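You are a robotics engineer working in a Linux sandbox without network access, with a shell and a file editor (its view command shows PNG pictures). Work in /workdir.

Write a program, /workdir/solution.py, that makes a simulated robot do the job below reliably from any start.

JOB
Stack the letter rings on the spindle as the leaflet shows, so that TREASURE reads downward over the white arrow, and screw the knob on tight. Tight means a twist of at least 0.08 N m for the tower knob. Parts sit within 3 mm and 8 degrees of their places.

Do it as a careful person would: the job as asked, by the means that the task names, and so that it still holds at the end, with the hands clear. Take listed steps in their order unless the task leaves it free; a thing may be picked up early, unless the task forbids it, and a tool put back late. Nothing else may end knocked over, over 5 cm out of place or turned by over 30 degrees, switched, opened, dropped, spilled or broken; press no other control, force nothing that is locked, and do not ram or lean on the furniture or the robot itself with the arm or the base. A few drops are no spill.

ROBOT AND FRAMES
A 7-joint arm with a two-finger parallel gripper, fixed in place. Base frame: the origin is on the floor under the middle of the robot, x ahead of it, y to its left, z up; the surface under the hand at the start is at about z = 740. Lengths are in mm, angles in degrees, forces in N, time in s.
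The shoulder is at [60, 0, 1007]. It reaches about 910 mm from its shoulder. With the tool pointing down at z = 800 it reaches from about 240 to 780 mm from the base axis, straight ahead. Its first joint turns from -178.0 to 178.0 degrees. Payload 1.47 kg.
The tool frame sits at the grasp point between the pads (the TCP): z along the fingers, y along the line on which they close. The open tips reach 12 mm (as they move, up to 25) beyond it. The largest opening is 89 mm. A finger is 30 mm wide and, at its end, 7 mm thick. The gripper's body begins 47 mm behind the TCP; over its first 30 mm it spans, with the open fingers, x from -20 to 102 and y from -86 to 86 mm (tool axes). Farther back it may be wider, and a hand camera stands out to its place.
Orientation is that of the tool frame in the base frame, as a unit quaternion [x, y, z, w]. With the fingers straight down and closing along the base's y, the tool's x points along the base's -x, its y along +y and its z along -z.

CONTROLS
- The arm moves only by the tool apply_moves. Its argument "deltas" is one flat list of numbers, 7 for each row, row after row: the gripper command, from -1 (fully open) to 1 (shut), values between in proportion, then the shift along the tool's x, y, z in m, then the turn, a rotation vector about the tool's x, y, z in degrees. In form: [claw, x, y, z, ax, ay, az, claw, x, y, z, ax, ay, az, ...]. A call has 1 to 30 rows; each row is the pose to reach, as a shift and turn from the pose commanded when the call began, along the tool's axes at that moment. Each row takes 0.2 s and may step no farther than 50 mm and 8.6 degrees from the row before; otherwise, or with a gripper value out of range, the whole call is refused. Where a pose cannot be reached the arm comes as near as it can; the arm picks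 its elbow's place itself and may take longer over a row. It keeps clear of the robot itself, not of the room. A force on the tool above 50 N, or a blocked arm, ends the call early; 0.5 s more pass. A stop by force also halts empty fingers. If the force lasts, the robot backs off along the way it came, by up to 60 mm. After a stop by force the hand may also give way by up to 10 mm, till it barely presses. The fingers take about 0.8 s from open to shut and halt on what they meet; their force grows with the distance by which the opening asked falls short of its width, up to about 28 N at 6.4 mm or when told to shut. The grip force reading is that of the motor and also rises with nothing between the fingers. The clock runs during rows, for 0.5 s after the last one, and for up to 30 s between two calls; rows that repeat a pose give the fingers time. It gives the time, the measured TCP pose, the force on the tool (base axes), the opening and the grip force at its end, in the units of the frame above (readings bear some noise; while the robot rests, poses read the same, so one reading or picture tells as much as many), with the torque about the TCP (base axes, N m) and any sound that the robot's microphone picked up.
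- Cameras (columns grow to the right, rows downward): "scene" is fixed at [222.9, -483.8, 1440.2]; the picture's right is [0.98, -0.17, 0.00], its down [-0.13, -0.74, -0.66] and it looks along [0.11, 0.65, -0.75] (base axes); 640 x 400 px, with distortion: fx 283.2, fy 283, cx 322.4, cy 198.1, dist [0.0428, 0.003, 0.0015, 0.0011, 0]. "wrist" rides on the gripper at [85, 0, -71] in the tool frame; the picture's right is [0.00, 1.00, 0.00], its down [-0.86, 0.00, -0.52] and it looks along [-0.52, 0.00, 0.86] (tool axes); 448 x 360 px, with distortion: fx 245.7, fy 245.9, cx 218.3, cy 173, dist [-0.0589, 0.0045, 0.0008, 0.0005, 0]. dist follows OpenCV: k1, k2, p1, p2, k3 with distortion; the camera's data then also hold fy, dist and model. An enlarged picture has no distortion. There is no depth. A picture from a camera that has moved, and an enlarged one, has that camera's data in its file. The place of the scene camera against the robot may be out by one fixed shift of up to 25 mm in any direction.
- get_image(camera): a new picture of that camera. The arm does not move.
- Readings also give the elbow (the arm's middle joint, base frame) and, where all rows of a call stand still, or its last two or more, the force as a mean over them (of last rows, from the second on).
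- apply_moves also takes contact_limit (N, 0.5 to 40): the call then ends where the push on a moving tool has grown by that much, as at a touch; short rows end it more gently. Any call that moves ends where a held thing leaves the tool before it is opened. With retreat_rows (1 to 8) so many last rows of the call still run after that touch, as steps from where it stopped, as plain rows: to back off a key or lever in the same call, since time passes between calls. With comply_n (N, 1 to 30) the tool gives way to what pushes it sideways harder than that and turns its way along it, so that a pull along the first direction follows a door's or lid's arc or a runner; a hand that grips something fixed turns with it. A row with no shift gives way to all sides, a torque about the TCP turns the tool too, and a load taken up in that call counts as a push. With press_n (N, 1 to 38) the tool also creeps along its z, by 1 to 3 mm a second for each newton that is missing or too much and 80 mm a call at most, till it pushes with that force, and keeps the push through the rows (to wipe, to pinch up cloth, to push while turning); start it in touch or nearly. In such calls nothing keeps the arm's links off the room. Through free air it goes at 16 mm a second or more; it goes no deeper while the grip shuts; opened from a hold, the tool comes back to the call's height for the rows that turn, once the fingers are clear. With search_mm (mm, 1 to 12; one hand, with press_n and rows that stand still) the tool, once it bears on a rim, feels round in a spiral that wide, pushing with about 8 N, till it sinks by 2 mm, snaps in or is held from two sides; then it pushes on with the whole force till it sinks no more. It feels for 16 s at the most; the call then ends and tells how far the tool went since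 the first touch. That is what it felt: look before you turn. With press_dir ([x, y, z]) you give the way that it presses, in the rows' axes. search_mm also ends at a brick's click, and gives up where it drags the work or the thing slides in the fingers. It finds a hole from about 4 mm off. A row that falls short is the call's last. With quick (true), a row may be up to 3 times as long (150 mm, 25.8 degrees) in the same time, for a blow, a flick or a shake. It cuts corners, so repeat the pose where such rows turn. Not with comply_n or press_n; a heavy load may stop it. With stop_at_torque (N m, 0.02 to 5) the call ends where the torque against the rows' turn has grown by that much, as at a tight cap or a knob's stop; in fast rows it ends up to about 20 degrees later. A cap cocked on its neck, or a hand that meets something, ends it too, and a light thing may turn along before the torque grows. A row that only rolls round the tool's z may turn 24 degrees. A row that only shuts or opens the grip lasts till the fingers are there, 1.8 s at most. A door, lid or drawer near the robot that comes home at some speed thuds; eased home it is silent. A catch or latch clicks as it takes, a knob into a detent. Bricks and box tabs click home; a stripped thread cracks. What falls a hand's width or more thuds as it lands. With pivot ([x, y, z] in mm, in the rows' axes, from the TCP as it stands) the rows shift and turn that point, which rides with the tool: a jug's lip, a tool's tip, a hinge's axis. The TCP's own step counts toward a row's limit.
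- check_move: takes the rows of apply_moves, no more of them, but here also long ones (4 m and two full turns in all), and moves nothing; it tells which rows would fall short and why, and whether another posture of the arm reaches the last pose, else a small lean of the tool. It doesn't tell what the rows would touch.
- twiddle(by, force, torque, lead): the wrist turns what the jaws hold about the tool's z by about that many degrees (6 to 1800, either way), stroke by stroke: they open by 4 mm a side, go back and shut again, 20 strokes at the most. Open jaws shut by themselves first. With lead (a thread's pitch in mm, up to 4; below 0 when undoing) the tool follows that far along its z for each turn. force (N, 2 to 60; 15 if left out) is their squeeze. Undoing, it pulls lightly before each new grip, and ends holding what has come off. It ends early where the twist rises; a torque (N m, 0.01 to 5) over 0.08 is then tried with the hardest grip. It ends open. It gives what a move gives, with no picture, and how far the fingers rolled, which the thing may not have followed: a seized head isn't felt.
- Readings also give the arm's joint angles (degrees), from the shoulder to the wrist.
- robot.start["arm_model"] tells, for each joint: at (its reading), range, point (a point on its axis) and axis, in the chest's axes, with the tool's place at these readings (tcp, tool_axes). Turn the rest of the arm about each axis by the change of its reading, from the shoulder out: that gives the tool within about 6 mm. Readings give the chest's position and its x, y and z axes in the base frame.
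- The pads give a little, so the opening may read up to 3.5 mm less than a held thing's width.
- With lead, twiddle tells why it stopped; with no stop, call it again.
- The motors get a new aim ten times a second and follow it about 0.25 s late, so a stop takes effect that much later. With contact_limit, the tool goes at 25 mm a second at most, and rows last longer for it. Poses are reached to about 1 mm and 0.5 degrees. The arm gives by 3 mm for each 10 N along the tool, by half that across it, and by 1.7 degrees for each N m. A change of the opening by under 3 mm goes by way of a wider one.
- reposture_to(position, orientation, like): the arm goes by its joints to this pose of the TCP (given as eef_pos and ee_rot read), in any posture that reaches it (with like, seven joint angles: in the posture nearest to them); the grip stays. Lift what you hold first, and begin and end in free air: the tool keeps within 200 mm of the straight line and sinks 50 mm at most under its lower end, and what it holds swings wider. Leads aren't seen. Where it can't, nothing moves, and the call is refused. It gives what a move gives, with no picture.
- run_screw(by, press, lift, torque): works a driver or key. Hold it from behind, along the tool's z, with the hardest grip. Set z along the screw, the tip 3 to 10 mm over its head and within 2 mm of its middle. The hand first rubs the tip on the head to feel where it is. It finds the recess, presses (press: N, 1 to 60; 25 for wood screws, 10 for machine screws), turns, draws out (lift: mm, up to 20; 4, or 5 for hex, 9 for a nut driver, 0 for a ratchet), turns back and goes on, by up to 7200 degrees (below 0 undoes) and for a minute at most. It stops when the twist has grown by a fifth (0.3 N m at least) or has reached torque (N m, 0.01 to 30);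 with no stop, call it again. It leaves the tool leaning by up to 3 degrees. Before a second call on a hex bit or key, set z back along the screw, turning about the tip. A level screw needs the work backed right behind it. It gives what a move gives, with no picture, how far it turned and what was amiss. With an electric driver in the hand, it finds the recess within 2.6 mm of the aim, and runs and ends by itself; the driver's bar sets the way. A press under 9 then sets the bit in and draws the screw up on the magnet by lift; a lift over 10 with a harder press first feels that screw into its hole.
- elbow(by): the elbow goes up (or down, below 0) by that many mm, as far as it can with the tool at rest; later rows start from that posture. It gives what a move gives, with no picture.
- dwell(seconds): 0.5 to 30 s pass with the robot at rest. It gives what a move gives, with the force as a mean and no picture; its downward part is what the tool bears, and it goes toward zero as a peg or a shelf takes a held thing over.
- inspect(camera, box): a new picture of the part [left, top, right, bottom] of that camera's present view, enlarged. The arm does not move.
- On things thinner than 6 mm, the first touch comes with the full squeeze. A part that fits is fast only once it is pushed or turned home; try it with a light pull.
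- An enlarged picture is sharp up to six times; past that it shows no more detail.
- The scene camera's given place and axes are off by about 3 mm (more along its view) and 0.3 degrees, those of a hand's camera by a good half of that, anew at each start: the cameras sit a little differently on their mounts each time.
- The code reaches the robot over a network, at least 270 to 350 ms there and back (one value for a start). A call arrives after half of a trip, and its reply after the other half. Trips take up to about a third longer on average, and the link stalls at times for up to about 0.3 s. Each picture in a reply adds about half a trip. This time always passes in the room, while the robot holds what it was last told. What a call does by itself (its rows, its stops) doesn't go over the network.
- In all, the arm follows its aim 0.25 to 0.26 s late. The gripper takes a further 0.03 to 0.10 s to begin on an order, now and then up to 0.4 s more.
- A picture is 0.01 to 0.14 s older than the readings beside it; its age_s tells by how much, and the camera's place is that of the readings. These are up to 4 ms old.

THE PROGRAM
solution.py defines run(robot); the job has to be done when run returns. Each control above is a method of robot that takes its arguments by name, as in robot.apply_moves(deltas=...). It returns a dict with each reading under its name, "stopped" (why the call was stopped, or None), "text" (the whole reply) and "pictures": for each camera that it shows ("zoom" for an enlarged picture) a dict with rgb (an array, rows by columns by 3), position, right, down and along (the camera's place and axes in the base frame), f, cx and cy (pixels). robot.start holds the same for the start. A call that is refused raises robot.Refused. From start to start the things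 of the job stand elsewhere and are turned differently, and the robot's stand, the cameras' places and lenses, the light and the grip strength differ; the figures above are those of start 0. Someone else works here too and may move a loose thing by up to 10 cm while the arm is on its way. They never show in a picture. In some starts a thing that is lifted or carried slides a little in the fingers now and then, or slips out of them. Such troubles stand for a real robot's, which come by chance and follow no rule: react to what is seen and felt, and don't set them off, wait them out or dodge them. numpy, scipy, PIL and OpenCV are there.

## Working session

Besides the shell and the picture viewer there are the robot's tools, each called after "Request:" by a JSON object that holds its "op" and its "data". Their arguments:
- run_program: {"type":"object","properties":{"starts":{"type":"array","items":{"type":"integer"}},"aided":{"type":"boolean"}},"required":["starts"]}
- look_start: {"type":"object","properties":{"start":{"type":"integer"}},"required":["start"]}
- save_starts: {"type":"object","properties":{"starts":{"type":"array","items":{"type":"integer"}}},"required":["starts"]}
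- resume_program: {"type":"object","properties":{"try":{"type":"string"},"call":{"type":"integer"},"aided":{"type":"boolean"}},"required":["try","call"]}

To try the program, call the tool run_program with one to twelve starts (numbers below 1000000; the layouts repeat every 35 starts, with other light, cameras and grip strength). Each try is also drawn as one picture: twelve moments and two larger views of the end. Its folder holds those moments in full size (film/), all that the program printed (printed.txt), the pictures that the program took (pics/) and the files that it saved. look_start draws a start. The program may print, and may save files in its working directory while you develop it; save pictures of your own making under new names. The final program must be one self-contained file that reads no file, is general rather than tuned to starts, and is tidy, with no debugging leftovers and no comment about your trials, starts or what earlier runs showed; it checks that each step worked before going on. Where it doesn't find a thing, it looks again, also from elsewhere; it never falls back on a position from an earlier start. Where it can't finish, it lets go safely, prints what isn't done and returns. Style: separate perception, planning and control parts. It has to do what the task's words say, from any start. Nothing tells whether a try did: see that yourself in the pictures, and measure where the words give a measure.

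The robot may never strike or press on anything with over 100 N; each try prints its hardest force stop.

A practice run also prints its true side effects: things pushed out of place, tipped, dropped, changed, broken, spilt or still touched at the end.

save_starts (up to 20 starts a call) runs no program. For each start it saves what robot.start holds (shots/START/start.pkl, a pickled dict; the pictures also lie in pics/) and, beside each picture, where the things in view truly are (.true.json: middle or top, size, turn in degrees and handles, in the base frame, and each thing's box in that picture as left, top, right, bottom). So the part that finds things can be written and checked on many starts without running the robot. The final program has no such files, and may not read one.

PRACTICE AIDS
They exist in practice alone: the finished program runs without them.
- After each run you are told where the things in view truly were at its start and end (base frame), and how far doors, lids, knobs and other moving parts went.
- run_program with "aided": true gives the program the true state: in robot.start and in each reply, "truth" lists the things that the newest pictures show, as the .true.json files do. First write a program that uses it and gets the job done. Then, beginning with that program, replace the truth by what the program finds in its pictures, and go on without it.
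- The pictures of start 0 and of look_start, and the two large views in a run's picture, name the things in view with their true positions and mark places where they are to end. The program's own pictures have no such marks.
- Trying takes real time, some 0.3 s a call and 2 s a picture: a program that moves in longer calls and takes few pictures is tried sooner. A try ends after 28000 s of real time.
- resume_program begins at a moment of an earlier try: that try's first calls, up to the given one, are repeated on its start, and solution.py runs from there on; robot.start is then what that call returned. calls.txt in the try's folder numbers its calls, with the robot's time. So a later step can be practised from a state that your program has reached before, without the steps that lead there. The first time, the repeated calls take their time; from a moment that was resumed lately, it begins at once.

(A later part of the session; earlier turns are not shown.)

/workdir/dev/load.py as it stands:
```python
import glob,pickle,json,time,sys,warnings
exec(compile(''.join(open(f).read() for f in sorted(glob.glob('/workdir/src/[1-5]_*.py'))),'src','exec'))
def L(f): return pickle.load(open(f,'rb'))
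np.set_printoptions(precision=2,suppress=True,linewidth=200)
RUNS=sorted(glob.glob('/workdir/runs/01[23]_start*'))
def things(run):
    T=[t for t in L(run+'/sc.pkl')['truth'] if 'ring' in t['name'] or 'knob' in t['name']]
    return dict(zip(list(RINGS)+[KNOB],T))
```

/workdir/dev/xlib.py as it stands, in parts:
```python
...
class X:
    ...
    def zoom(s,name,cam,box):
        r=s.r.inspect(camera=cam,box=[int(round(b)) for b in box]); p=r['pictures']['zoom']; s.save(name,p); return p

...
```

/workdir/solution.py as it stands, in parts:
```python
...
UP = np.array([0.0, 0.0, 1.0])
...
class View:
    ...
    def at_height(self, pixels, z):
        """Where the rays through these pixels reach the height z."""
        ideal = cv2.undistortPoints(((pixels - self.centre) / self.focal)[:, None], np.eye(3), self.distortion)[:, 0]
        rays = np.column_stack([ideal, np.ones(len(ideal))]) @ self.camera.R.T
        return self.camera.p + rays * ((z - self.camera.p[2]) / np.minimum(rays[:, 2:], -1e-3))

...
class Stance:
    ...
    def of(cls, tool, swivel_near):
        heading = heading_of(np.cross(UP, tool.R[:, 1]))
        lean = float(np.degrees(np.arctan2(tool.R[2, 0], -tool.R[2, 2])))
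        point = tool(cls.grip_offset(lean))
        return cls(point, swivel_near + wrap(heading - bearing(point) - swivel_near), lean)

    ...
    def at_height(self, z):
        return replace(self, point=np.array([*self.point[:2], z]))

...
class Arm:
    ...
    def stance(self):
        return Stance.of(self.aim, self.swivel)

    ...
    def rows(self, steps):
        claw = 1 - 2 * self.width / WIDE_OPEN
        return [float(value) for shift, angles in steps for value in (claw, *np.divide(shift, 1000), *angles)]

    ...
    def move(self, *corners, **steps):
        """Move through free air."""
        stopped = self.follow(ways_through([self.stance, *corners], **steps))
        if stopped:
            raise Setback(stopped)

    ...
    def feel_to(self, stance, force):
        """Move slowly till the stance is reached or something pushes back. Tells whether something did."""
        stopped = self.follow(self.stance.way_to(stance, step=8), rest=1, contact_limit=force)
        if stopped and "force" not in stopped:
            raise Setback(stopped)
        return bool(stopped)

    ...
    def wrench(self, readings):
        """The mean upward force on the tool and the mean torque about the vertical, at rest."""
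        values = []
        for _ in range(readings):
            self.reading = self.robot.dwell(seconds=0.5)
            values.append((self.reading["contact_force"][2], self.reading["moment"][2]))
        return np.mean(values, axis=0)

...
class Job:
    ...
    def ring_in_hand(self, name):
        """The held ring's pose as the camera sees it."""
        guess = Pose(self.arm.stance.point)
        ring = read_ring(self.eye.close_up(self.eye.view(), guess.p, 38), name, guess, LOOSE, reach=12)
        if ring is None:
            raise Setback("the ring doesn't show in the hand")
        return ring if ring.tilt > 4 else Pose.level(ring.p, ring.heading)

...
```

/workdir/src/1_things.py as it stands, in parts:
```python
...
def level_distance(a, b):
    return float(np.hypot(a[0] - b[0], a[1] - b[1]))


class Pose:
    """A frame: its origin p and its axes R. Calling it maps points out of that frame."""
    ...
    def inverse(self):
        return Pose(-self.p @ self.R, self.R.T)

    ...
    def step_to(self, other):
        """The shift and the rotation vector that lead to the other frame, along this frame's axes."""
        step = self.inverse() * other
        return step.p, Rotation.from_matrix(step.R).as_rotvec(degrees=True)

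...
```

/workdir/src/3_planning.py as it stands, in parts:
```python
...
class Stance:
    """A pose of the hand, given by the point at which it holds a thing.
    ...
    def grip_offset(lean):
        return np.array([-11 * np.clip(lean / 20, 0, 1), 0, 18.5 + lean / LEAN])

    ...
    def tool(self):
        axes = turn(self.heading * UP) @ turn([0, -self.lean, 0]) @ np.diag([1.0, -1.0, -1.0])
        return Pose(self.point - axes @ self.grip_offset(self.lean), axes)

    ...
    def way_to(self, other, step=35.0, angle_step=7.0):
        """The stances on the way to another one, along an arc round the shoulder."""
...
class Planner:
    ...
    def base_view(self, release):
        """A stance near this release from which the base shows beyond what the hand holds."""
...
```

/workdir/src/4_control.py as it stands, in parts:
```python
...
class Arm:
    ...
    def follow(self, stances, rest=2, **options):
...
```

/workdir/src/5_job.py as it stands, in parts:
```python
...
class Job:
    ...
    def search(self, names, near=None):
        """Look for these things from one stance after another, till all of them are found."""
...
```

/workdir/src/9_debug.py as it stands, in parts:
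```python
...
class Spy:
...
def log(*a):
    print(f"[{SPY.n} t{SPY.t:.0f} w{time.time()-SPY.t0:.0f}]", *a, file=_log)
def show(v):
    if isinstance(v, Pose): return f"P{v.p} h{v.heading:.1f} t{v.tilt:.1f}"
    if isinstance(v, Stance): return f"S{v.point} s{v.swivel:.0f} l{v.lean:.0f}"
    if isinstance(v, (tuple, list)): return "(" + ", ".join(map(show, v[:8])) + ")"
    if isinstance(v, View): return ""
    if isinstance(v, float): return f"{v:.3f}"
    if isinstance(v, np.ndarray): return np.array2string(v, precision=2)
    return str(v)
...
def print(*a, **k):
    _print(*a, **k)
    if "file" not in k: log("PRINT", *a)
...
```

```bash
cd /workdir && sed -n 121,262p runs/014_start0/log.txt | grep -v "holds\|take " | sed 's/ t0.0//; s/\[(\[595.0, 200.0, 811.0\], -180.0)\]//; s/stopped in row//; s/the force on the tool changed by as much as was ask[e]*/F/' | cut -c1-150 | grep -v "read_base -> (P\[59[56]" | head -90; grep -n "" runs/014_start0/calls.txt | sed -n '146,152p' | cut -c1-300
```

```text
[259 t434 w566] read_ring orange -> P[595.2 200.4 908.9] h-180.0 t1.9 TRUE [594.0, 201.0, 908.0] h-180 t2
[262 t444 w577] STOP  12: F [593.4, 202.0, 847.4] [-1.9, 0.1, 0.0] [0.03, 0.03, 0.0] 46.2
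[263 t447 w582] lower_ring S[596.8 198.8 782.9] s-65 l40 -> True 
[268 t450 w590] read_ring orange -> P[595.6 199.9 785.6] h179.8 t0.5 TRUE [595.0, 200.0, 785.0] h-180 t0
[268 t450 w590] stack_ring orange -> True 
[269 t450 w592] choose -> (S[368.1 111.4 746.5] s-109 l40, S[596.2 200.  797.5] s25 l40) 
[272 t456 w596] read_ring teal -> P[364.6 112.2 746.5] h45.8 TRUE [364.0, 112.0, 746.0] h46 t0
[276 t465 w602] read_ring teal -> P[364.2 111.6 746.5] h45.9 TRUE [364.0, 112.0, 746.0] h46 t0
[286 t483 w626] read_ring teal -> P[597.2 199.2 903.4] h179.3 t2.2 TRUE [596.0, 199.0, 903.0] h-180 t2
[289 t490 w633] STOP  5: F [593.7, 199.2, 903.5] [-0.5, -0.5, 0.0] [-0.03, 0.02, 0.01] 46.3
[290 t491 w635] STOP  2: F [593.8, 199.3, 903.3] [-0.2, -0.4, -0.8] [0.04, -0.02, -0.03] 46.3
[290 t491 w635] lower_ring S[596.4 201.5 800.2] s25 l40 -> False 
[297 t498 w647] read_ring teal -> P[595.9 200.  903.8] h179.6 t0.7 TRUE [595.0, 200.0, 903.0] h-180 t1
[300 t506 w654] STOP  6: F [594.7, 198.4, 901.7] [-0.3, -0.5, -0.3] [0.0, 0.03, -0.01] 46.3
[301 t510 w661] STOP  11: F [593.4, 198.4, 824.1] [0.4, -0.5, 0.5] [0.02, -0.03, 0.01] 46.3
[302 t511 w662] lower_ring S[596.8 201.9 799.9] s25 l40 -> True 
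[307 t515 w671] read_ring teal -> P[595.8 199.9 798.8] h179.8 t0.3 TRUE [595.0, 200.0, 798.0] h-180 t0
[307 t515 w671] stack_ring teal -> True 
[308 t515 w672] choose -> (S[436.8 221.1 746.3] s54 l40, S[595.9 200.  810.5] s-5 l40) 
[311 t521 w676] read_ring red -> P[436.7 221.1 746.3] h-110.2 TRUE [436.0, 221.0, 746.0] h-110 t0
[315 t530 w684] read_ring red -> P[436.7 221.4 746.3] h-110.2 TRUE [436.0, 221.0, 746.0] h-110 t0
[325 t546 w706] read_ring red -> P[595.8 199.  908.9] h179.5 t4.0 TRUE [595.0, 199.0, 908.0] h-180 t4
[328 t553 w714] STOP  5: F [594.3, 199.4, 900.2] [-1.0, -0.4, 0.3] [-0.01, 0.01, 0.0] 46.4
[329 t554 w717] STOP  2: F [594.3, 199.9, 899.9] [-0.1, 0.4, -0.4] [-0.01, -0.02, 0.01] 46.4
[329 t554 w717] lower_ring S[597.6 200.8 809.1] s-5 l40 -> False 
[336 t561 w731] read_ring red -> P[595.2 199.3 908.7] h179.9 t2.1 TRUE [594.0, 199.0, 908.0] h-180 t2
[338 t570 w745] lower_ring S[597.6 200.6 809.2] s-5 l40 -> True 
[343 t573 w753] read_ring red -> P[596.5 199.9 811.9] h179.9 t0.9 TRUE [595.0, 200.0, 811.0] h-180 t0
[343 t573 w753] stack_ring red -> True 
[344 t573 w755] choose -> (S[713.6 333.3 746.5] s45 l30, S[596.1 200.1 823.5] s-125 l30) 
[347 t580 w760] read_ring green -> P[710.5 331.5 746.5] h-2.9 TRUE [710.0, 332.0, 746.0] h-3 t0
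[351 t589 w768] read_ring green -> P[710.4 331.9 746.5] h-2.9 TRUE [710.0, 332.0, 746.0] h-3 t0
[361 t607 w794] read_ring green -> P[597.2 199.6 908.1] h-179.8 t0.2 TRUE [597.0, 200.0, 907.0] h-180 t0
[364 t616 w806] lower_ring S[595.7 199.1 822.6] s-125 l30 -> True 
[369 t620 w816] read_ring green -> P[596.1 199.6 825. ] h-179.8 t0.3 TRUE [595.0, 200.0, 824.0] h-180 t0
[369 t620 w816] stack_ring green -> True 
[370 t620 w819] choose -> (S[449.3   4.1 746.5] s70 l0, S[596.  199.7 836.5] s-65 l0) 
[374 t632 w827] read_ring pink -> P[445.9   4.  746.5] h-64.3 TRUE [445.0, 4.0, 746.0] h-64 t0
[378 t641 w835] read_ring pink -> P[445.8   4.1 746.5] h-64.4 TRUE [445.0, 4.0, 746.0] h-64 t0
[388 t658 w857] read_ring pink -> P[595.7 199.9 907.3] h-179.7 t0.4 TRUE [595.0, 201.0, 907.0] h-179 t0
[391 t667 w870] lower_ring S[595.7 200.2 835.1] s-66 l0 -> True 
[396 t670 w880] read_ring pink -> P[595.8 199.9 837.3] h179.8 t0.2 TRUE [595.0, 200.0, 837.0] h-180 t0
[396 t670 w880] stack_ring pink -> True 
[397 t670 w882] choose -> (S[470.3  99.  746.5] s-12 l0, S[595.8 199.6 849.5] s25 l0) 
[400 t678 w887] read_ring yellow -> P[466.7  98.1 746.5] h136.8 TRUE [466.0, 98.0, 746.0] h137 t0
[404 t686 w894] read_ring yellow -> P[466.6  98.2 746.5] h136.7 TRUE [466.0, 98.0, 746.0] h137 t0
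[414 t701 w916] read_ring yellow -> P[595.7 200.4 907.5] h-179.9 t0.1 TRUE [595.0, 200.0, 907.0] h-180 t0
[417 t710 w927] lower_ring S[595.3 200.3 848.5] s25 l-0 -> True 
[422 t713 w935] read_ring yellow -> P[596.2 200.5 850.4] h179.8 t0.2 TRUE [595.0, 200.0, 850.0] h-180 t0
[422 t713 w935] stack_ring yellow -> True 
[423 t713 w938] choose -> (S[480.  470.9 746.5] s1 l30, S[595.8 200.2 862.5] s24 l30) 
[426 t720 w943] read_ring blue -> P[477.6 470.4 746.5] h-176.0 TRUE [477.0, 471.0, 746.0] h-176 t0
[430 t729 w952] read_ring blue -> P[477.5 470.5 746.5] h-176.0 TRUE [477.0, 471.0, 746.0] h-176 t0
[440 t745 w977] read_ring blue -> P[595.2 198.5 908.5] h178.3 t0.1 TRUE [594.0, 199.0, 908.0] h179 t0
[443 t752 w988] STOP  5: F [596.8, 201.6, 898.5] [-0.4, 0.0, 0.4] [-0.03, 0.0, -0.03] 46.4
[444 t754 w994] STOP  2: F [596.7, 201.9, 898.3] [0.6, -0.6, 0.1] [-0.03, -0.03, 0.03] 46.4
[444 t754 w994] lower_ring S[596.5 201.5 861.3] s26 l30 -> False 
[451 t760 w1008] read_ring blue -> P[595.7 198.9 908.5] h179.1 t0.5 TRUE [595.0, 199.0, 908.0] h179 t1
[453 t766 w1020] lower_ring S[596.6 201.3 861.2] s25 l30 -> True 
[458 t770 w1032] read_ring blue -> P[596.  199.9 863.4] h179.8 t0.3 TRUE [595.0, 200.0, 863.0] h-180 t0
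[458 t770 w1032] stack_ring blue -> True 
[459 t770 w1033] choose -> (S[ 607.5 -113.7  749. ] s-3 l0, S[595.9 199.9 891. ] s0 l0) 
[462 t776 w1038] read_knob P[ 607.5 -113.7  749. ] h0.0 -> P[ 604.8 -115.1  749. ] h0.0 t0.0 TRUE [603.0, -115.0, 749.0] h-85 t0
[466 t784 w1047] read_knob P[ 607.5 -113.7  749. ] h0.0 -> P[ 605.2 -115.5  749. ] h0.0 t0.0 TRUE [603.0, -115.0, 749.0] h-85 t0
[473 t797 w1063] read_base -> (None, False) 
[483 t812 w1093] read_base -> (None, False) 
[490 t822 w1114] read_base -> (None, False) 
[496 t832 w1131] read_base -> (None, False) 
[496 t832 w1131] PRINT Setback while trying to screw the knob on: the base can't be measured
[503 t852 w1166] read_knob P[ 610.  -112.5  749. ] h0.0 -> P[ 604.9 -115.9  749. ] h0.0 t0.0 TRUE [604.0, -116.0, 749.0] h-91 t0
[507 t856 w1173] choose -> (S[ 604.9 -115.9  749. ] s-3 l0, S[596.  200.3 891. ] s0 l0) 
[510 t862 w1179] read_knob P[ 604.9 -115.9  749. ] h0.0 -> P[ 605.3 -115.9  749. ] h0.0 t0.0 TRUE [604.0, -116.0, 749.0] h-91 t0
[514 t870 w1189] read_knob P[ 604.9 -115.9  749. ] h0.0 -> P[ 605.7 -116.4  749. ] h0.0 t0.0 TRUE [604.0, -116.0, 749.0] h-91 t0
[521 t883 w1209] read_base -> (None, False) 
[528 t893 w1234] read_base -> (None, False) 
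[534 t902 w1254] read_base -> (None, False) 
[541 t912 w1279] read_base -> (None, False) 
[547 t922 w1299] read_base -> (None, False) 
[547 t922 w1299] PRINT Setback while trying to screw the knob on: the base can't be measured
[559 t949 w1342] read_knob P[ 597.5 -110.   749. ] h0.0 -> P[ 598.4 -115.2  749. ] h0.0 t0.0 TRUE [598.0, -115.0, 749.0] h-90 t0
[560 t949 w1343] choose -> (S[ 598.4 -115.2  749. ] s-3 l0, S[595.9 200.6 891. ] s0 l0) 
[563 t954 w1348] read_knob P[ 598.4 -115.2  749. ] h0.0 -> P[ 599.3 -115.7  749. ] h0.0 t0.0 TRUE [598.0, -115.0, 749.0] h-90 t0
[567 t963 w1356] read_knob P[ 598.4 -115.2  749. ] h0.0 -> P[ 599.4 -116.   749. ] h0.0 t0.0 TRUE [598.0, -115.0, 749.0] h-90 t0
[574 t975 w1375] read_base -> (None, False) 
[581 t986 w1399] read_base -> (None, False) 
[587 t996 w1420] read_base -> (None, False) 
[594 t1006 w1447] read_base -> (None, False) 
[600 t1016 w1467] read_base -> (None, False) 
[600 t1016 w1467] PRINT Setback while trying to screw the knob on: the base can't be measured
[612 t1044 w1510] read_knob P[ 597.5 -117.5  749. ] h0.0 -> P[ 595.2 -116.   749. ] h0.0 t0.0 TRUE [595.0, -116.0, 749.0] h-90 t0
146:146 256.0 s apply_moves
147:147 258.6 s apply_moves
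148:148 261.7 s apply_moves
149:149 263.1 s apply_moves
150:150 264.5 s apply_moves
151:151 266.7 s apply_moves
152:152 267.0 s get_image
```

```bash
cd /workdir && ls runs/014_start0/pics | sed -n '1,6p;60,75p' | tr '\n' ' '; cat dev/pm.py; cat runs/014_start0/pics/*071*zoom.json | head -30 | tr -d '\n ' | cut -c1-700
```

```text
000_scene.json 000_scene.png 000_wrist.json 000_wrist.png 001_scene.json 001_scene.png 049_zoom.png 053_wrist.json 053_wrist.png 054_zoom.json 054_zoom.png 058_wrist.json 058_wrist.png 059_zoom.json 059_zoom.png 060_wrist.json 060_wrist.png 061_zoom.json 061_zoom.png 062_zoom.json 062_zoom.png 065_wrist.json import sys,pickle,numpy as np
from PIL import Image, ImageDraw
cols=int(sys.argv[1]); sc=float(sys.argv[2]); fs=sys.argv[3:]
ims=[Image.fromarray(pickle.load(open(f,'rb'))['rgb']) if f.endswith('pkl') else Image.open(f).convert('RGB') for f in fs]
ims=[i.resize((int(i.width*sc),int(i.height*sc)),Image.LANCZOS) for i in ims]
w=max(i.width for i in ims); h=max(i.height for i in ims)
W=Image.new('RGB',(w*cols,h*((len(ims)+cols-1)//cols)))
for k,i in enumerate(ims):
    ImageDraw.Draw(i).text((2,2),fs[k].replace('runs/','').replace('/pics',''),fill=(255,0,255))
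    W.paste(i,((k%cols)*w,(k//cols)*h))
W.save('/workdir/pics/t.png')
{"position":[609.1,-12.7,1038.5],"right":[0.9634,-0.2681,0.0055],"down":[-0.2641,-0.9519,-0.1553],"along":[0.0469,0.1481,-0.9879],"f":1364.1,"cx":231.3,"cy":-94.2,"age_s":0.081}
```

```bash
cd /workdir && python - <<'E'
import json,glob
for f in sorted(glob.glob('runs/014_start0/pics/*zoom.json'))[18:75]:
    d=json.load(open(f)); print(f[-13:-10],d['position'],round(d['f']),end=' | ')
E
ls runs/014_start0/pics/*.png | wc -l; sed -n '68,72p' runs/014_start0/calls.txt
```

```text
054 [627.5, 78.4, 909.3] 752 | 059 [611.0, 205.2, 1068.1] 585 | 061 [611.0, 205.2, 1068.1] 585 | 062 [610.9, 205.2, 1068.1] 1455 | 066 [642.5, 65.5, 1128.8] 1434 | 071 [609.1, -12.7, 1038.5] 1364 | 076 [609.6, -12.1, 909.8] 751 | 085 [572.4, 289.1, 1038.5] 560 | 088 [600.9, 183.1, 1038.1] 597 | 097 [599.9, 183.3, 1037.5] 524 | 098 [599.9, 183.3, 1037.6] 1383 | 003 [676.2, 230.4, 996.9] 472 | 010 [561.0, -14.8, 1191.1] 666 | 013 [472.9, 281.2, 1192.0] 687 | 016 [677.4, 229.9, 996.6] 473 | 023 [560.4, -15.5, 1191.7] 660 | 026 [473.4, 281.9, 1191.8] 687 | 029 [675.9, 228.9, 996.4] 471 | 103 [600.9, 377.5, 1038.0] 1343 | 108 [599.2, 376.5, 908.4] 747 | 117 [506.5, 175.8, 1036.9] 556 | 120 [611.5, 204.4, 1037.6] 596 | 129 [509.5, 176.5, 1038.9] 559 | 132 [613.2, 204.4, 1037.7] 596 | 140 [507.3, 176.6, 1038.4] 560 | 144 [611.9, 203.8, 1037.9] 597 | 157 [611.1, 203.3, 1067.2] 583 | 159 [611.1, 203.3, 1067.2] 583 | 160 [611.1, 203.3, 1067.2] 1455 | 163 [605.1, 371.8, 1127.1] 1458 | 167 [598.9, 373.9, 1037.6] 1343 | 172 [599.7, 374.8, 909.2] 751 | 183 [610.6, 205.5, 1067.0] 583 | 186 [610.6, 205.5, 1067.1] 583 | 187 [610.6, 205.5, 1067.1] 1455 | 192 [490.4, 127.2, 1187.2] 1394 | 197 [500.9, 160.3, 1036.6] 1343 | 201 [500.9, 159.8, 908.1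] 746 | 209 [530.5, 264.6, 1037.1] 556 | 212 [606.4, 187.8, 1036.2] 592 | 221 [532.0, 265.4, 1038.2] 556 | 224 [608.7, 188.1, 1037.3] 596 | 233 [531.9, 263.4, 1038.6] 560 | 236 [607.3, 187.8, 1037.3] 592 | 249 [611.7, 203.9, 1067.3] 583 | 251 [611.7, 203.9, 1067.4] 587 | 252 [611.7, 203.9, 1067.4] 1455 | 255 [506.1, 162.6, 1127.6] 1455 | 260 [501.6, 157.7, 1037.7] 1343 | 264 [500.8, 158.5, 909.3] 746 | 272 [530.9, 264.6, 1037.4] 556 | 275 [607.4, 187.9, 1038.6] 601 | 283 [532.1, 264.9, 1037.1] 556 | 286 [608.2, 188.9, 1037.1] 592 | 295 [530.6, 265.1, 1038.6] 562 | 298 [607.4, 189.5, 1038.3] 601 | 307 [609.2, 187.6, 1037.5] 524 | 463
68 121.9 s inspect
69 124.4 s apply_moves
70 124.7 s get_image
71 125.2 s inspect
72 127.9 s apply_moves
```

```bash
cd /workdir && P=runs/014_start0/pics; python dev/pm.py 3 1 $P/088_zoom.png $P/120_zoom.png $P/212_zoom.png $P/298_zoom.png $P/098_zoom.png $P/117_zoom.png
```

```text
(no output)
```

View /workdir/pics/t.png

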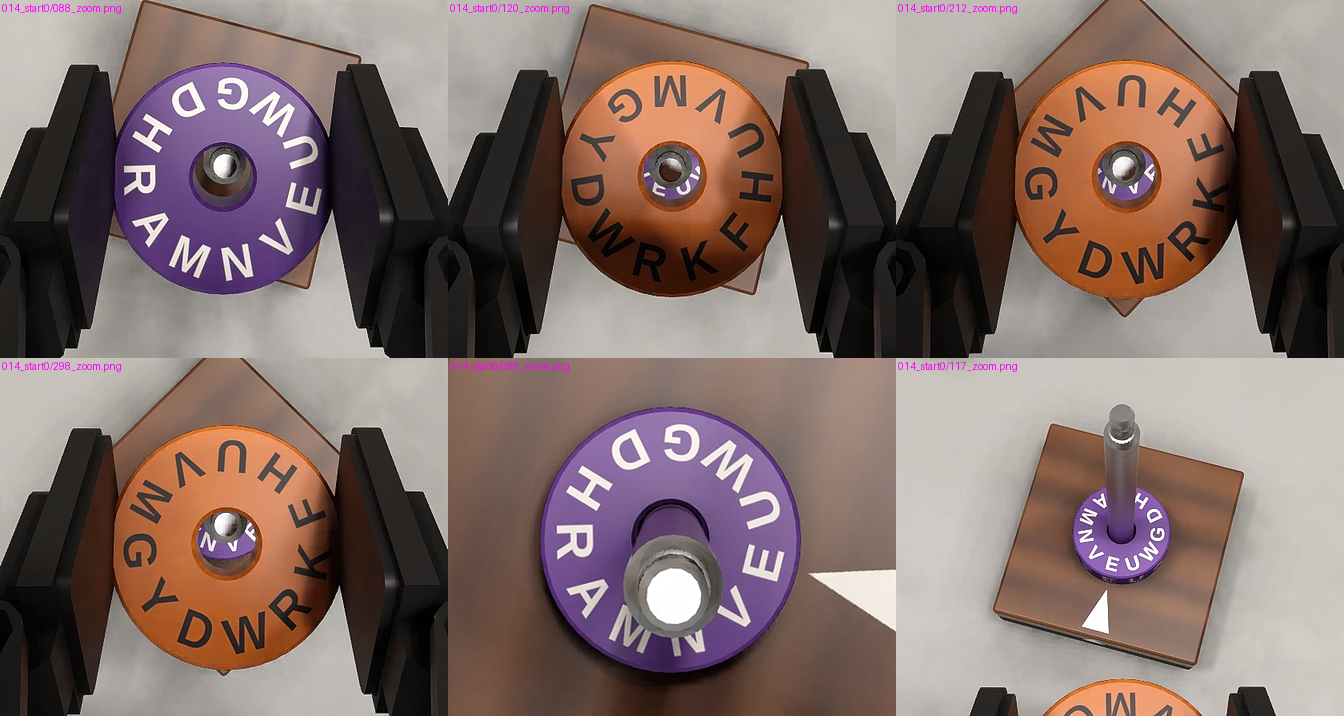

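```bash
cd /workdir && cat > dev/t_al.py <<'E'
exec(open('dev/load.py').read())
import re
st=L('shots/0/start.pkl'); 
tool0=Pose(st['eef_pos'],Rotation.from_quat(st['ee_rot']).as_matrix())
def cam(d): return Pose(d['position'],np.column_stack([d['right'],d['down'],d['along']]))
M=tool0.inverse()*cam(st['pictures']['wrist']); print(M.p)
pics=[json.load(open(f)) for f in sorted(glob.glob('runs/014_start0/pics/*zoom.json'),key=lambda f:__import__('os').path.getmtime(f))]
fs=sorted(glob.glob('runs/014_start0/pics/*zoom.json'))
lines=open('runs/014_start0/log.txt').read().split('\n')
num=lambda s:[float(x) for x in re.findall(r'-?\d+\.?\d*',s)]
inhand=[(f,json.load(open(f))) for f in fs if int(f[-13:-10])>60]
inhand=[(f,d) for f,d in inhand if abs((cam(d)*M.inverse())(Stance.grip_offset(40))[2]-907)<4 and level_distance((cam(d)*M.inverse())(Stance.grip_offset(40)),[596,200])<4 and 585<d['f']<610]
k=0
for i,l in enumerate(lines):
    m=re.search(r'read_ring (\w+) -> P\[(.*?)\]',l)
    if m and num(m[2])[2]>900 and k<len(inhand):
        ring=np.array(num(m[2])); f,d=inhand[k]; k+=1; vt=cam(d)*M.inverse()
        j=i+1; stops=[]
        while 'lower_ring' not in lines[j]: stops.append(num(lines[j].split('[')[2])[:3]); j+=1
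        g=num(lines[j].split('S[')[1]); G=Stance(np.array(g[:3]),g[3],g[4]).tool
        at=(G*vt.inverse())(ring)
        print(f[-13:-10],m[1],'ring',ring,'at goal',at[:2]-[595.95,199.95],[ (np.array(s)-G.p+at)[:2]-[595.95,199.95] for s in stops if s[2]>890],lines[j][-5:],'tilt',l.split(' t')[2][:3], 'lean',g[4])
E
python dev/t_al.py
```

```text
[ 84.9  -0.2 -70.8]
088 purple ring [596.6 199.  904. ] at goal [-0.71 -0.69] [] True  tilt 1.8 lean 40.0
120 orange ring [597.5 200.1 906.2] at goal [-0.15  0.21] [array([-0.19, -0.09]), array([-0.29,  0.31])] alse  tilt 0.7 lean 40.0
132 orange ring [597.9 199.9 906.8] at goal [-0.51  0.23] [array([-0.72,  0.36]), array([-0.12, -0.14])] alse  tilt 4.3 lean 44.0
144 orange ring [597.  199.4 906.9] at goal [-0.21  0.13] [array([-0.02,  1.25]), array([ 0.28, -0.15])] alse  tilt 4.2 lean 44.0
212 orange ring [596.1 198.3 906.9] at goal [0.12 0.14] [array([0.2 , 0.11]), array([0.1 , 0.41])] alse  tilt 0.5 lean 40.0
224 orange ring [598.4 198.6 908. ] at goal [-0.08  0.05] [array([-0.2 , -0.08]), array([-0.1 ,  0.02])] alse  tilt 0.1 lean 40.0
236 orange ring [596.3 199.  908.2] at goal [-0.   -0.26] [array([-0.58, -0.44]), array([ 0.52, -0.04])] alse  tilt 1.1 lean 40.0
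275 orange ring [596.1 199.2 908.8] at goal [-0.11 -0.23] [array([-0.59, -0.32]), array([ 0.21, -0.52])] alse  tilt 0.7 lean 40.0
286 orange ring [596.1 199.7 907.2] at goal [-0.1  -0.13] [array([ 0.92, -0.92]), array([ 1.32, -0.82])] alse  tilt 2.3 lean 40.0
298 orange ring [595.2 200.4 908.9] at goal [-0.28  0.08] [] True  tilt 1.9 lean 40.0
327 teal ring [597.2 199.2 903.4] at goal [-0.57  0.59] [array([-0.39,  1.23]), array([-0.29,  1.33])] alse  tilt eal lean 40.0
339 teal ring [595.9 200.  903.8] at goal [-0.32  0.94] [array([0.45, 0.37])] True  tilt eal lean 40.0
368 red ring [595.8 199.  908.9] at goal [-0.44  0.41] [array([0.22, 0.11]), array([0.22, 0.61])] alse  tilt 4.0 lean 40.0
380 red ring [595.2 199.3 908.7] at goal [-0.61  0.24] [] True  tilt 2.1 lean 40.0
406 green ring [597.2 199.6 908.1] at goal [0.11 0.14] [] True  tilt 0.2 lean 30.0
489 pink ring [595.7 199.9 907.3] at goal [-7.53  8.7 ] [] True  tilt 0.4 lean 0.0
500 yellow ring [595.7 200.4 907.5] at goal [-9.68 -7.19] [] True  tilt 0.1 lean -0.0
```

```bash
cd /workdir && cat > exp.sh <<'E'
#!/bin/bash
cd /workdir; cat src/[1-5]_*.py src/9_debug.py dev/exp.py > solution.py; python -c "compile(open('solution.py').read(),'s','exec')"
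E
chmod +x exp.sh; cat > dev/exp.py <<'E'

def run(robot):
    global SPY
    SPY = Spy(robot); J = Job(SPY); arm = J.arm; arm.width = 0
    J.eye.mount = np.array([-0.2, 0.69, -2.92, -0.28, 0.06, 0.2])
    home = Stance(np.array([595.9, 200.1, 907]), -5.1, 40.0)
    for k, (off, press) in enumerate((((0, 0), 4), ((1.2, 0), 4), ((0, -1.5), 3), ((-1.2, 1), 8))):
        arm.move(home); arm.wrench(1)
        ring = J.ring_in_hand("orange"); d = ring.p - Stance.of(arm.tool, 0).point
        goal = Stance(np.array([595.95 + off[0] - d[0], 199.95 + off[1] - d[1], 879.0 - d[2]]), -5.1, 40.0)
        arm.move(goal.at_height(900), step=10); s = arm.feel_to(goal, 5)
        t0 = SPY.t
        r = SPY.apply_moves(deltas=arm.rows([([0, 0, 0], [0, 0, 0])] * 5), press_n=press, search_mm=3, press_dir=[float(v) for v in -UP @ arm.aim.R])
        arm.reading = r; arm.aim = arm.tool
        print(k, "d", d, "pre", s, "dt", round(SPY.t - t0, 1), show(arm.stance), r["contact_force"], r["elbow"], r["stopped"], "|", r["text"][:330] if k < 2 else r["text"][:150])
        arm.move(arm.stance.at_height(907), step=15)
    arm.move(home); J.ring_in_hand("orange")
E
./exp.sh
```

```text
(no output)
```

Request:
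{"op": "resume_program", "data": {"try": "014_start0", "call": 99, "aided": true}}

```text
start 0: the program ran to its end; ended at 260 s after 35 calls; force stops 0; side effects: wj ring orange is still touched; picture: runs/015_start0/film.png
truly, at the start (base frame, mm): letter ring middle [626.0, 64.0, 746.0], turned 75.0 degrees; letter ring middle [591.0, 364.0, 746.0], turned -49.0 degrees; letter ring middle [364.0, 112.0, 746.0], turned 136.0 degrees; letter ring middle [436.0, 221.0, 746.0], turned -20.0 degrees; letter ring middle [710.0, 332.0, 746.0], turned 87.0 degrees; letter ring middle [445.0, 4.0, 746.0], turned 26.0 degrees; letter ring middle [466.0, 98.0, 746.0], turned -133.0 degrees; letter ring middle [477.0, 471.0, 746.0], turned -86.0 degrees; tower knob middle [603.0, -115.0, 749.0], turned 5.0 degrees; code tower base middle [595.0, 200.0, 811.0], turned -90.0 degrees
truly, at the end (base frame, mm): letter ring middle [595.0, 200.0, 772.0], turned -90.0 degrees; letter ring middle [596.0, 200.0, 902.0], turned -90.0 degrees; letter ring middle [364.0, 112.0, 746.0], turned 136.0 degrees; letter ring middle [436.0, 221.0, 746.0], turned -20.0 degrees; letter ring middle [710.0, 332.0, 746.0], turned 87.0 degrees; letter ring middle [445.0, 4.0, 746.0], turned 26.0 degrees; letter ring middle [466.0, 98.0, 746.0], turned -133.0 degrees; letter ring middle [477.0, 471.0, 746.0], turned -86.0 degrees; tower knob middle [603.0, -115.0, 749.0], turned 5.0 degrees; code tower base middle [595.0, 200.0, 811.0], turned -90.0 degrees; leaflet middle [878.0, 186.0, 873.0], turned -89.0 degrees
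0 d [ 0.6 -0.3  1.4] pre False dt 8.8 S[595.4 199.8 807.9] s-5 l40 [-0.5, -0.2, 0.2] [196.0, 73.3, 1262.9] None | t: 190.9
eef_pos: [591.4, 198.8, 829.9]
ee_rot: [0.931, 0.123, 0.34, -0.043]
contact_force: [-0.5, -0.2, 0.2]
mean force: [-0.06, 0.02, 0.37]
moment: [-0.01, 0.03, -0.01]
opening: 46.2
finger_force: 28.3
joint angles: [-150.6, -21.6, 176.5, 136.7, 19.9, -18.8, -9.6]
elbow: [196.0, 73.3, 1262.9]
joints allow a turn about the tool
1 d [ 0.4 -0.2  1.5] pre False dt 8.8 S[595.2 200.  808.2] s-5 l40 [0.4, 0.6, -0.4] [195.7, 77.7, 1261.5] None | t: 210.6
eef_pos: [591.2, 199.0, 830.2]
ee_rot: [0.931, 0.128, 0.34, -0.044]
contact_force: [0.4, 0.6, -0.4]
mean force: [-0.24, 0.07, 0.36]
moment: [0.0, -0.01, 0.04]
opening: 46.2
finger_force: 27.8
joint angles: [-147.3, -21.5, 171.0, 137.4, 10.4, -18.6, -1.1]
elbow: [195.7, 77.7, 1261.5]
joints allow a turn about the tool's 
2 d [ 0.5 -0.3  1.8] pre False dt 9.6 S[595.4 199.7 824.7] s-5 l40 [-0.5, 0.2, 0.5] [177.4, 79.4, 1264.8] None | t: 230.9
eef_pos: [591.5, 198.9, 846.7]
ee_rot: [0.932, 0.125, 0.337, -0.039]
contact_force: [-0.5, 0.2, 0.5]
mean force: [-0.14, 0.71, 0.47]
moment: 
3 d [ 0.4 -0.1  1.6] pre False dt 12.8 S[595.  200.2 797.6] s-5 l40 [-0.4, -0.1, 0.1] [204.1, 84.6, 1253.4] None | t: 254.3
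eef_pos: [591.0, 199.2, 819.6]
ee_rot: [0.931, 0.128, 0.339, -0.044]
contact_force: [-0.4, -0.1, 0.1]
mean force: [0.54, 0.05, 0.07]
moment:
```

```bash
cd /workdir && grep -v PRINT runs/015_start0/log.txt | grep "^\[" | cut -c1-170; grep -n "" runs/015_start0/printed.txt | sed -n '9,16p' | cut -c1-200
```

```text
[2 t177 w4] wrench -> [0.2  0.01] 
[4 t177 w8] read_ring orange -> P[596.7 199.9 907.8] h-179.8 t0.5 TRUE [596.0, 200.0, 907.0] h-180 t0
[10 t196 w31] wrench -> [ 0.1  -0.02] 
[12 t196 w34] read_ring orange -> P[596.6 200.8 909. ] h-179.9 t0.3 TRUE [596.0, 201.0, 908.0] h-180 t0
[18 t216 w57] wrench -> [ 0.   -0.01] 
[20 t216 w61] read_ring orange -> P[596.9 198.7 908.5] h-179.9 t0.3 TRUE [596.0, 199.0, 908.0] h-180 t0
[26 t236 w87] wrench -> [ 2.5  -0.03] 
[28 t236 w90] read_ring orange -> P[596.3 200.1 908.3] h-179.9 t0.4 TRUE [596.0, 200.0, 907.0] h-180 t0
[35 t259 w116] read_ring orange -> P[597.2 199.9 902.8] h-179.8 t0.7 TRUE [596.0, 200.0, 902.0] h-180 t1
9:joint angles: [-150.6, -21.6, 176.5, 136.7, 19.9, -18.8, -9.6]
10:elbow: [196.0, 73.3, 1262.9]
11:joints allow a turn about the tool
12:1 d [ 0.4 -0.2  1.5] pre False dt 8.8 S[595.2 200.  808.2] s-5 l40 [0.4, 0.6, -0.4] [195.7, 77.7, 1261.5] None | t: 210.6
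13:eef_pos: [591.2, 199.0, 830.2]
14:ee_rot: [0.931, 0.128, 0.34, -0.044]
15:contact_force: [0.4, 0.6, -0.4]
16:mean force: [-0.24, 0.07, 0.36]
```

```bash
cd /workdir && cat > dev/exp.py <<'E'

def run(robot):
    global SPY
    SPY = Spy(robot); J = Job(SPY); arm = J.arm; arm.width = 0
    J.eye.mount = np.array([-0.2, 0.69, -2.92, -0.28, 0.06, 0.2])
    home = Stance(np.array([595.9, 200.1, 907]), -5.1, 40.0)
    def press(n=5, **kw):
        t0 = SPY.t
        r = SPY.apply_moves(deltas=arm.rows([([0, 0, 0], [0, 0, 0])] * n), press_dir=[float(v) for v in -UP @ arm.aim.R], **kw)
        arm.reading = r; arm.aim = arm.tool
        print(kw, "dt", round(SPY.t - t0, 1), show(arm.stance), r["contact_force"], r["stopped"], "|", [l for l in r["text"].split("\n")[9:] if not l.startswith(("joints allow", "chest", "elbow", "truth"))][:3], [k for k in r if k not in robot.start])
    for k, (off, kw) in enumerate((((0, 0), {}), ((1.0, 0), {}), ((0, 1.5), dict(search_mm=3)))):
        arm.move(home); arm.wrench(1)
        ring = J.ring_in_hand("orange"); d = ring.p - Stance.of(arm.tool, 0).point
        goal = Stance(np.array([595.95 + off[0] - d[0], 199.95 + off[1] - d[1], 878.0 - d[2]]), -5.1, 40.0)
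        arm.move(goal.at_height(900), step=10); s = arm.feel_to(goal, 5)
        press(10, press_n=4, **kw)
        if k == 2: press(press_n=4, search_mm=3)
        arm.move(arm.stance.at_height(907), step=15)
    arm.move(home); J.ring_in_hand("orange")
E
./exp.sh
```

```text
(no output)
```

Request:
{"op": "resume_program", "data": {"try": "014_start0", "call": 99, "aided": true}}

```text
start 0: the program ran to its end; ended at 230 s after 28 calls; force stops 0; side effects: wj ring purple is still touched; wj ring orange is still touched; picture: runs/016_start0/film.png
truly, at the start (base frame, mm): letter ring middle [626.0, 64.0, 746.0], turned 75.0 degrees; letter ring middle [591.0, 364.0, 746.0], turned -49.0 degrees; letter ring middle [364.0, 112.0, 746.0], turned 136.0 degrees; letter ring middle [436.0, 221.0, 746.0], turned -20.0 degrees; letter ring middle [710.0, 332.0, 746.0], turned 87.0 degrees; letter ring middle [445.0, 4.0, 746.0], turned 26.0 degrees; letter ring middle [466.0, 98.0, 746.0], turned -133.0 degrees; letter ring middle [477.0, 471.0, 746.0], turned -86.0 degrees; tower knob middle [603.0, -115.0, 749.0], turned 5.0 degrees; code tower base middle [595.0, 200.0, 811.0], turned -90.0 degrees
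truly, at the end (base frame, mm): letter ring middle [594.0, 200.0, 897.0], turned -89.0 degrees; letter ring middle [594.0, 200.0, 911.0], turned -90.0 degrees; letter ring middle [364.0, 112.0, 746.0], turned 136.0 degrees; letter ring middle [436.0, 221.0, 746.0], turned -20.0 degrees; letter ring middle [710.0, 332.0, 746.0], turned 87.0 degrees; letter ring middle [445.0, 4.0, 746.0], turned 26.0 degrees; letter ring middle [466.0, 98.0, 746.0], turned -133.0 degrees; letter ring middle [477.0, 471.0, 746.0], turned -86.0 degrees; tower knob middle [603.0, -115.0, 749.0], turned 5.0 degrees; code tower base middle [595.0, 200.0, 811.0], turned -90.0 degrees; leaflet middle [878.0, 186.0, 873.0], turned -89.0 degrees
{'press_n': 4} dt 2.8 S[595.7 200.1 876. ] s-5 l40 [-3.0, -0.5, 4.1] None | [] []
{'press_n': 4} dt 2.8 S[595.8 200.2 872.7] s-5 l40 [-2.8, 0.0, 2.0] None | [] []
{'press_n': 4, 'search_mm': 3} dt 9.6 S[596.  200.6 805.2] s-5 l40 [-0.4, -0.1, 0.5] None | ['the tool went since the first touch: [0.2, 0.1, -71.1]'] ['the tool went since the first touch']
{'press_n': 4, 'search_mm': 3} dt 7.9 S[596.1 200.  783. ] s-6 l41 [-0.3, 0.8, 1.1] stopped in row 5: it sank and bears again, or is held from two sides; the commanded pose is now the measured one | ['the tool went since the first touch: [-0.8, -0.5, -0.5]', 'stopped in row 5: it sank and bears again, or is held from two sides; the commanded pose is now the measured one'] ['the tool went since the first touch', 'stopped in row 5']
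```

```bash
cd /workdir && cat > dev/exp.py <<'E'

def run(robot):
    global SPY
    SPY = Spy(robot); J = Job(SPY); arm = J.arm; arm.width = 0
    print(arm.reading["joint angles"], show(arm.stance))
    goal = J.planner.base_view(Stance(np.array([595.9, 200.2, 784.5]), -5.1, 40.0))
    for k in range(3):
        s = arm.follow(arm.stance.way_to(goal))
        print(s, show(arm.stance), show(goal), arm.reading["joint angles"], arm.reading["elbow"], arm.tool.step_to(goal.tool), arm.reading["text"].split("\n")[9:11])
    print(SPY.check_move(deltas=arm.rows([arm.aim.step_to(goal.tool)]))["text"][:400])
E
./exp.sh; python - <<'E'
import pickle
m=pickle.load(open('/workdir/shots/0/start.pkl','rb'))['arm_model']
print(m)
E
```

```text
{'at': [25.86, 1.9, 9.88, 110.78, -0.4, 67.36, -144.11], 'range': [[-175.0, 175.0], [-116.0, 118.0], [-175.0, 175.0], [-3.0, 181.0], [-175.0, 175.0], [-95.0, 178.0], [-175.0, 175.0]], 'point': [[60.0, 0.0, 0.0], [60.0, 0.0, 0.0], [68.7, 4.2, 292.8], [111.3, 34.9, 291.1], [391.9, 237.2, 230.8], [391.9, 237.2, 230.8], [453.6, 281.7, 133.8]], 'axis': [[0.0, 0.0, 1.0], [-0.4361, 0.8999, 0.0], [0.0298, 0.0145, 0.9995], [-0.584, 0.8118, 0.0057], [0.7479, 0.5407, -0.3851], [-0.5862, 0.8102, -0.0007], [0.0004, -0.0006, -1.0]], 'slides': [False, False, False, False, False, False, False], 'tcp': [453.6, 281.6, -16.0], 'tool_axes': [[-1.0, 0.0001, -0.0004], [0.0001, 1.0, -0.0006], [0.0004, -0.0006, -1.0]]}
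```

Request:
{"op": "resume_program", "data": {"try": "014_start0", "call": 147}}

```text
start 0: the program ran to its end; ended at 258 s after 4 calls; force stops 0; side effects: wj tower is still touched; picture: runs/017_start0/film.png
truly, at the start (base frame, mm): letter ring middle [626.0, 64.0, 746.0], turned 75.0 degrees; letter ring middle [591.0, 364.0, 746.0], turned -49.0 degrees; letter ring middle [364.0, 112.0, 746.0], turned 136.0 degrees; letter ring middle [436.0, 221.0, 746.0], turned -20.0 degrees; letter ring middle [710.0, 332.0, 746.0], turned 87.0 degrees; letter ring middle [445.0, 4.0, 746.0], turned 26.0 degrees; letter ring middle [466.0, 98.0, 746.0], turned -133.0 degrees; letter ring middle [477.0, 471.0, 746.0], turned -86.0 degrees; tower knob middle [603.0, -115.0, 749.0], turned 5.0 degrees; code tower base middle [595.0, 200.0, 811.0], turned -90.0 degrees
truly, at the end (base frame, mm): letter ring middle [490.0, 173.0, 881.0], turned -101.0 degrees; letter ring middle [490.0, 173.0, 894.0], turned -85.0 degrees; letter ring middle [364.0, 112.0, 746.0], turned 136.0 degrees; letter ring middle [406.0, 223.0, 746.0], turned -31.0 degrees; letter ring middle [710.0, 332.0, 746.0], turned 87.0 degrees; letter ring middle [445.0, 4.0, 746.0], turned 26.0 degrees; letter ring middle [453.0, 86.0, 746.0], turned -129.0 degrees; letter ring middle [477.0, 471.0, 746.0], turned -86.0 degrees; tower knob middle [603.0, -115.0, 749.0], turned 5.0 degrees; code tower base middle [490.0, 172.0, 920.0], turned -101.0 degrees; leaflet middle [878.0, 186.0, 873.0], turned -89.0 degrees
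[-128.6, -38.8, 134.0, 78.4, -113.7, -53.3, 111.7] S[589.2 361.8 957.6] s21 l40
None S[491.8 171.5 907. ] s-6 l40 S[491.8 171.5 907. ] s-6 l40 [-48.4, -10.1, 63.3, 130.6, -150.0, -15.4, 156.3] [74.6, 53.0, 1297.8] (array([-0.4,  0.9,  0.1]), array([-0.2, -0.2, -0.2])) ['elbow: [74.6, 53.0, 1297.8]', "joints allow a turn about the tool's z of: [70.0, -360.0]"]
None S[491.8 171.5 907. ] s-6 l40 S[491.8 171.5 907. ] s-6 l40 [-49.3, -10.2, 64.2, 130.3, -150.0, -15.6, 156.3] [79.0, 53.4, 1298.2] (array([-1.8,  1. ,  0. ]), array([-0.2, -0. , -0.1])) ['elbow: [79.0, 53.4, 1298.2]', "joints allow a turn about the tool's z of: [70.0, -360.0]"]
None S[491.8 171.5 907. ] s-6 l40 S[491.8 171.5 907. ] s-6 l40 [-49.2, -10.2, 64.1, 130.3, -150.0, -15.6, 156.3] [79.0, 53.4, 1298.2] (array([-1.9,  1.1, -0. ]), array([-0.2, -0.2, -0.1])) ['elbow: [79.0, 53.4, 1298.2]', "joints allow a turn about the tool's z of: [70.0, -360.0]"]
every row is in reach
```

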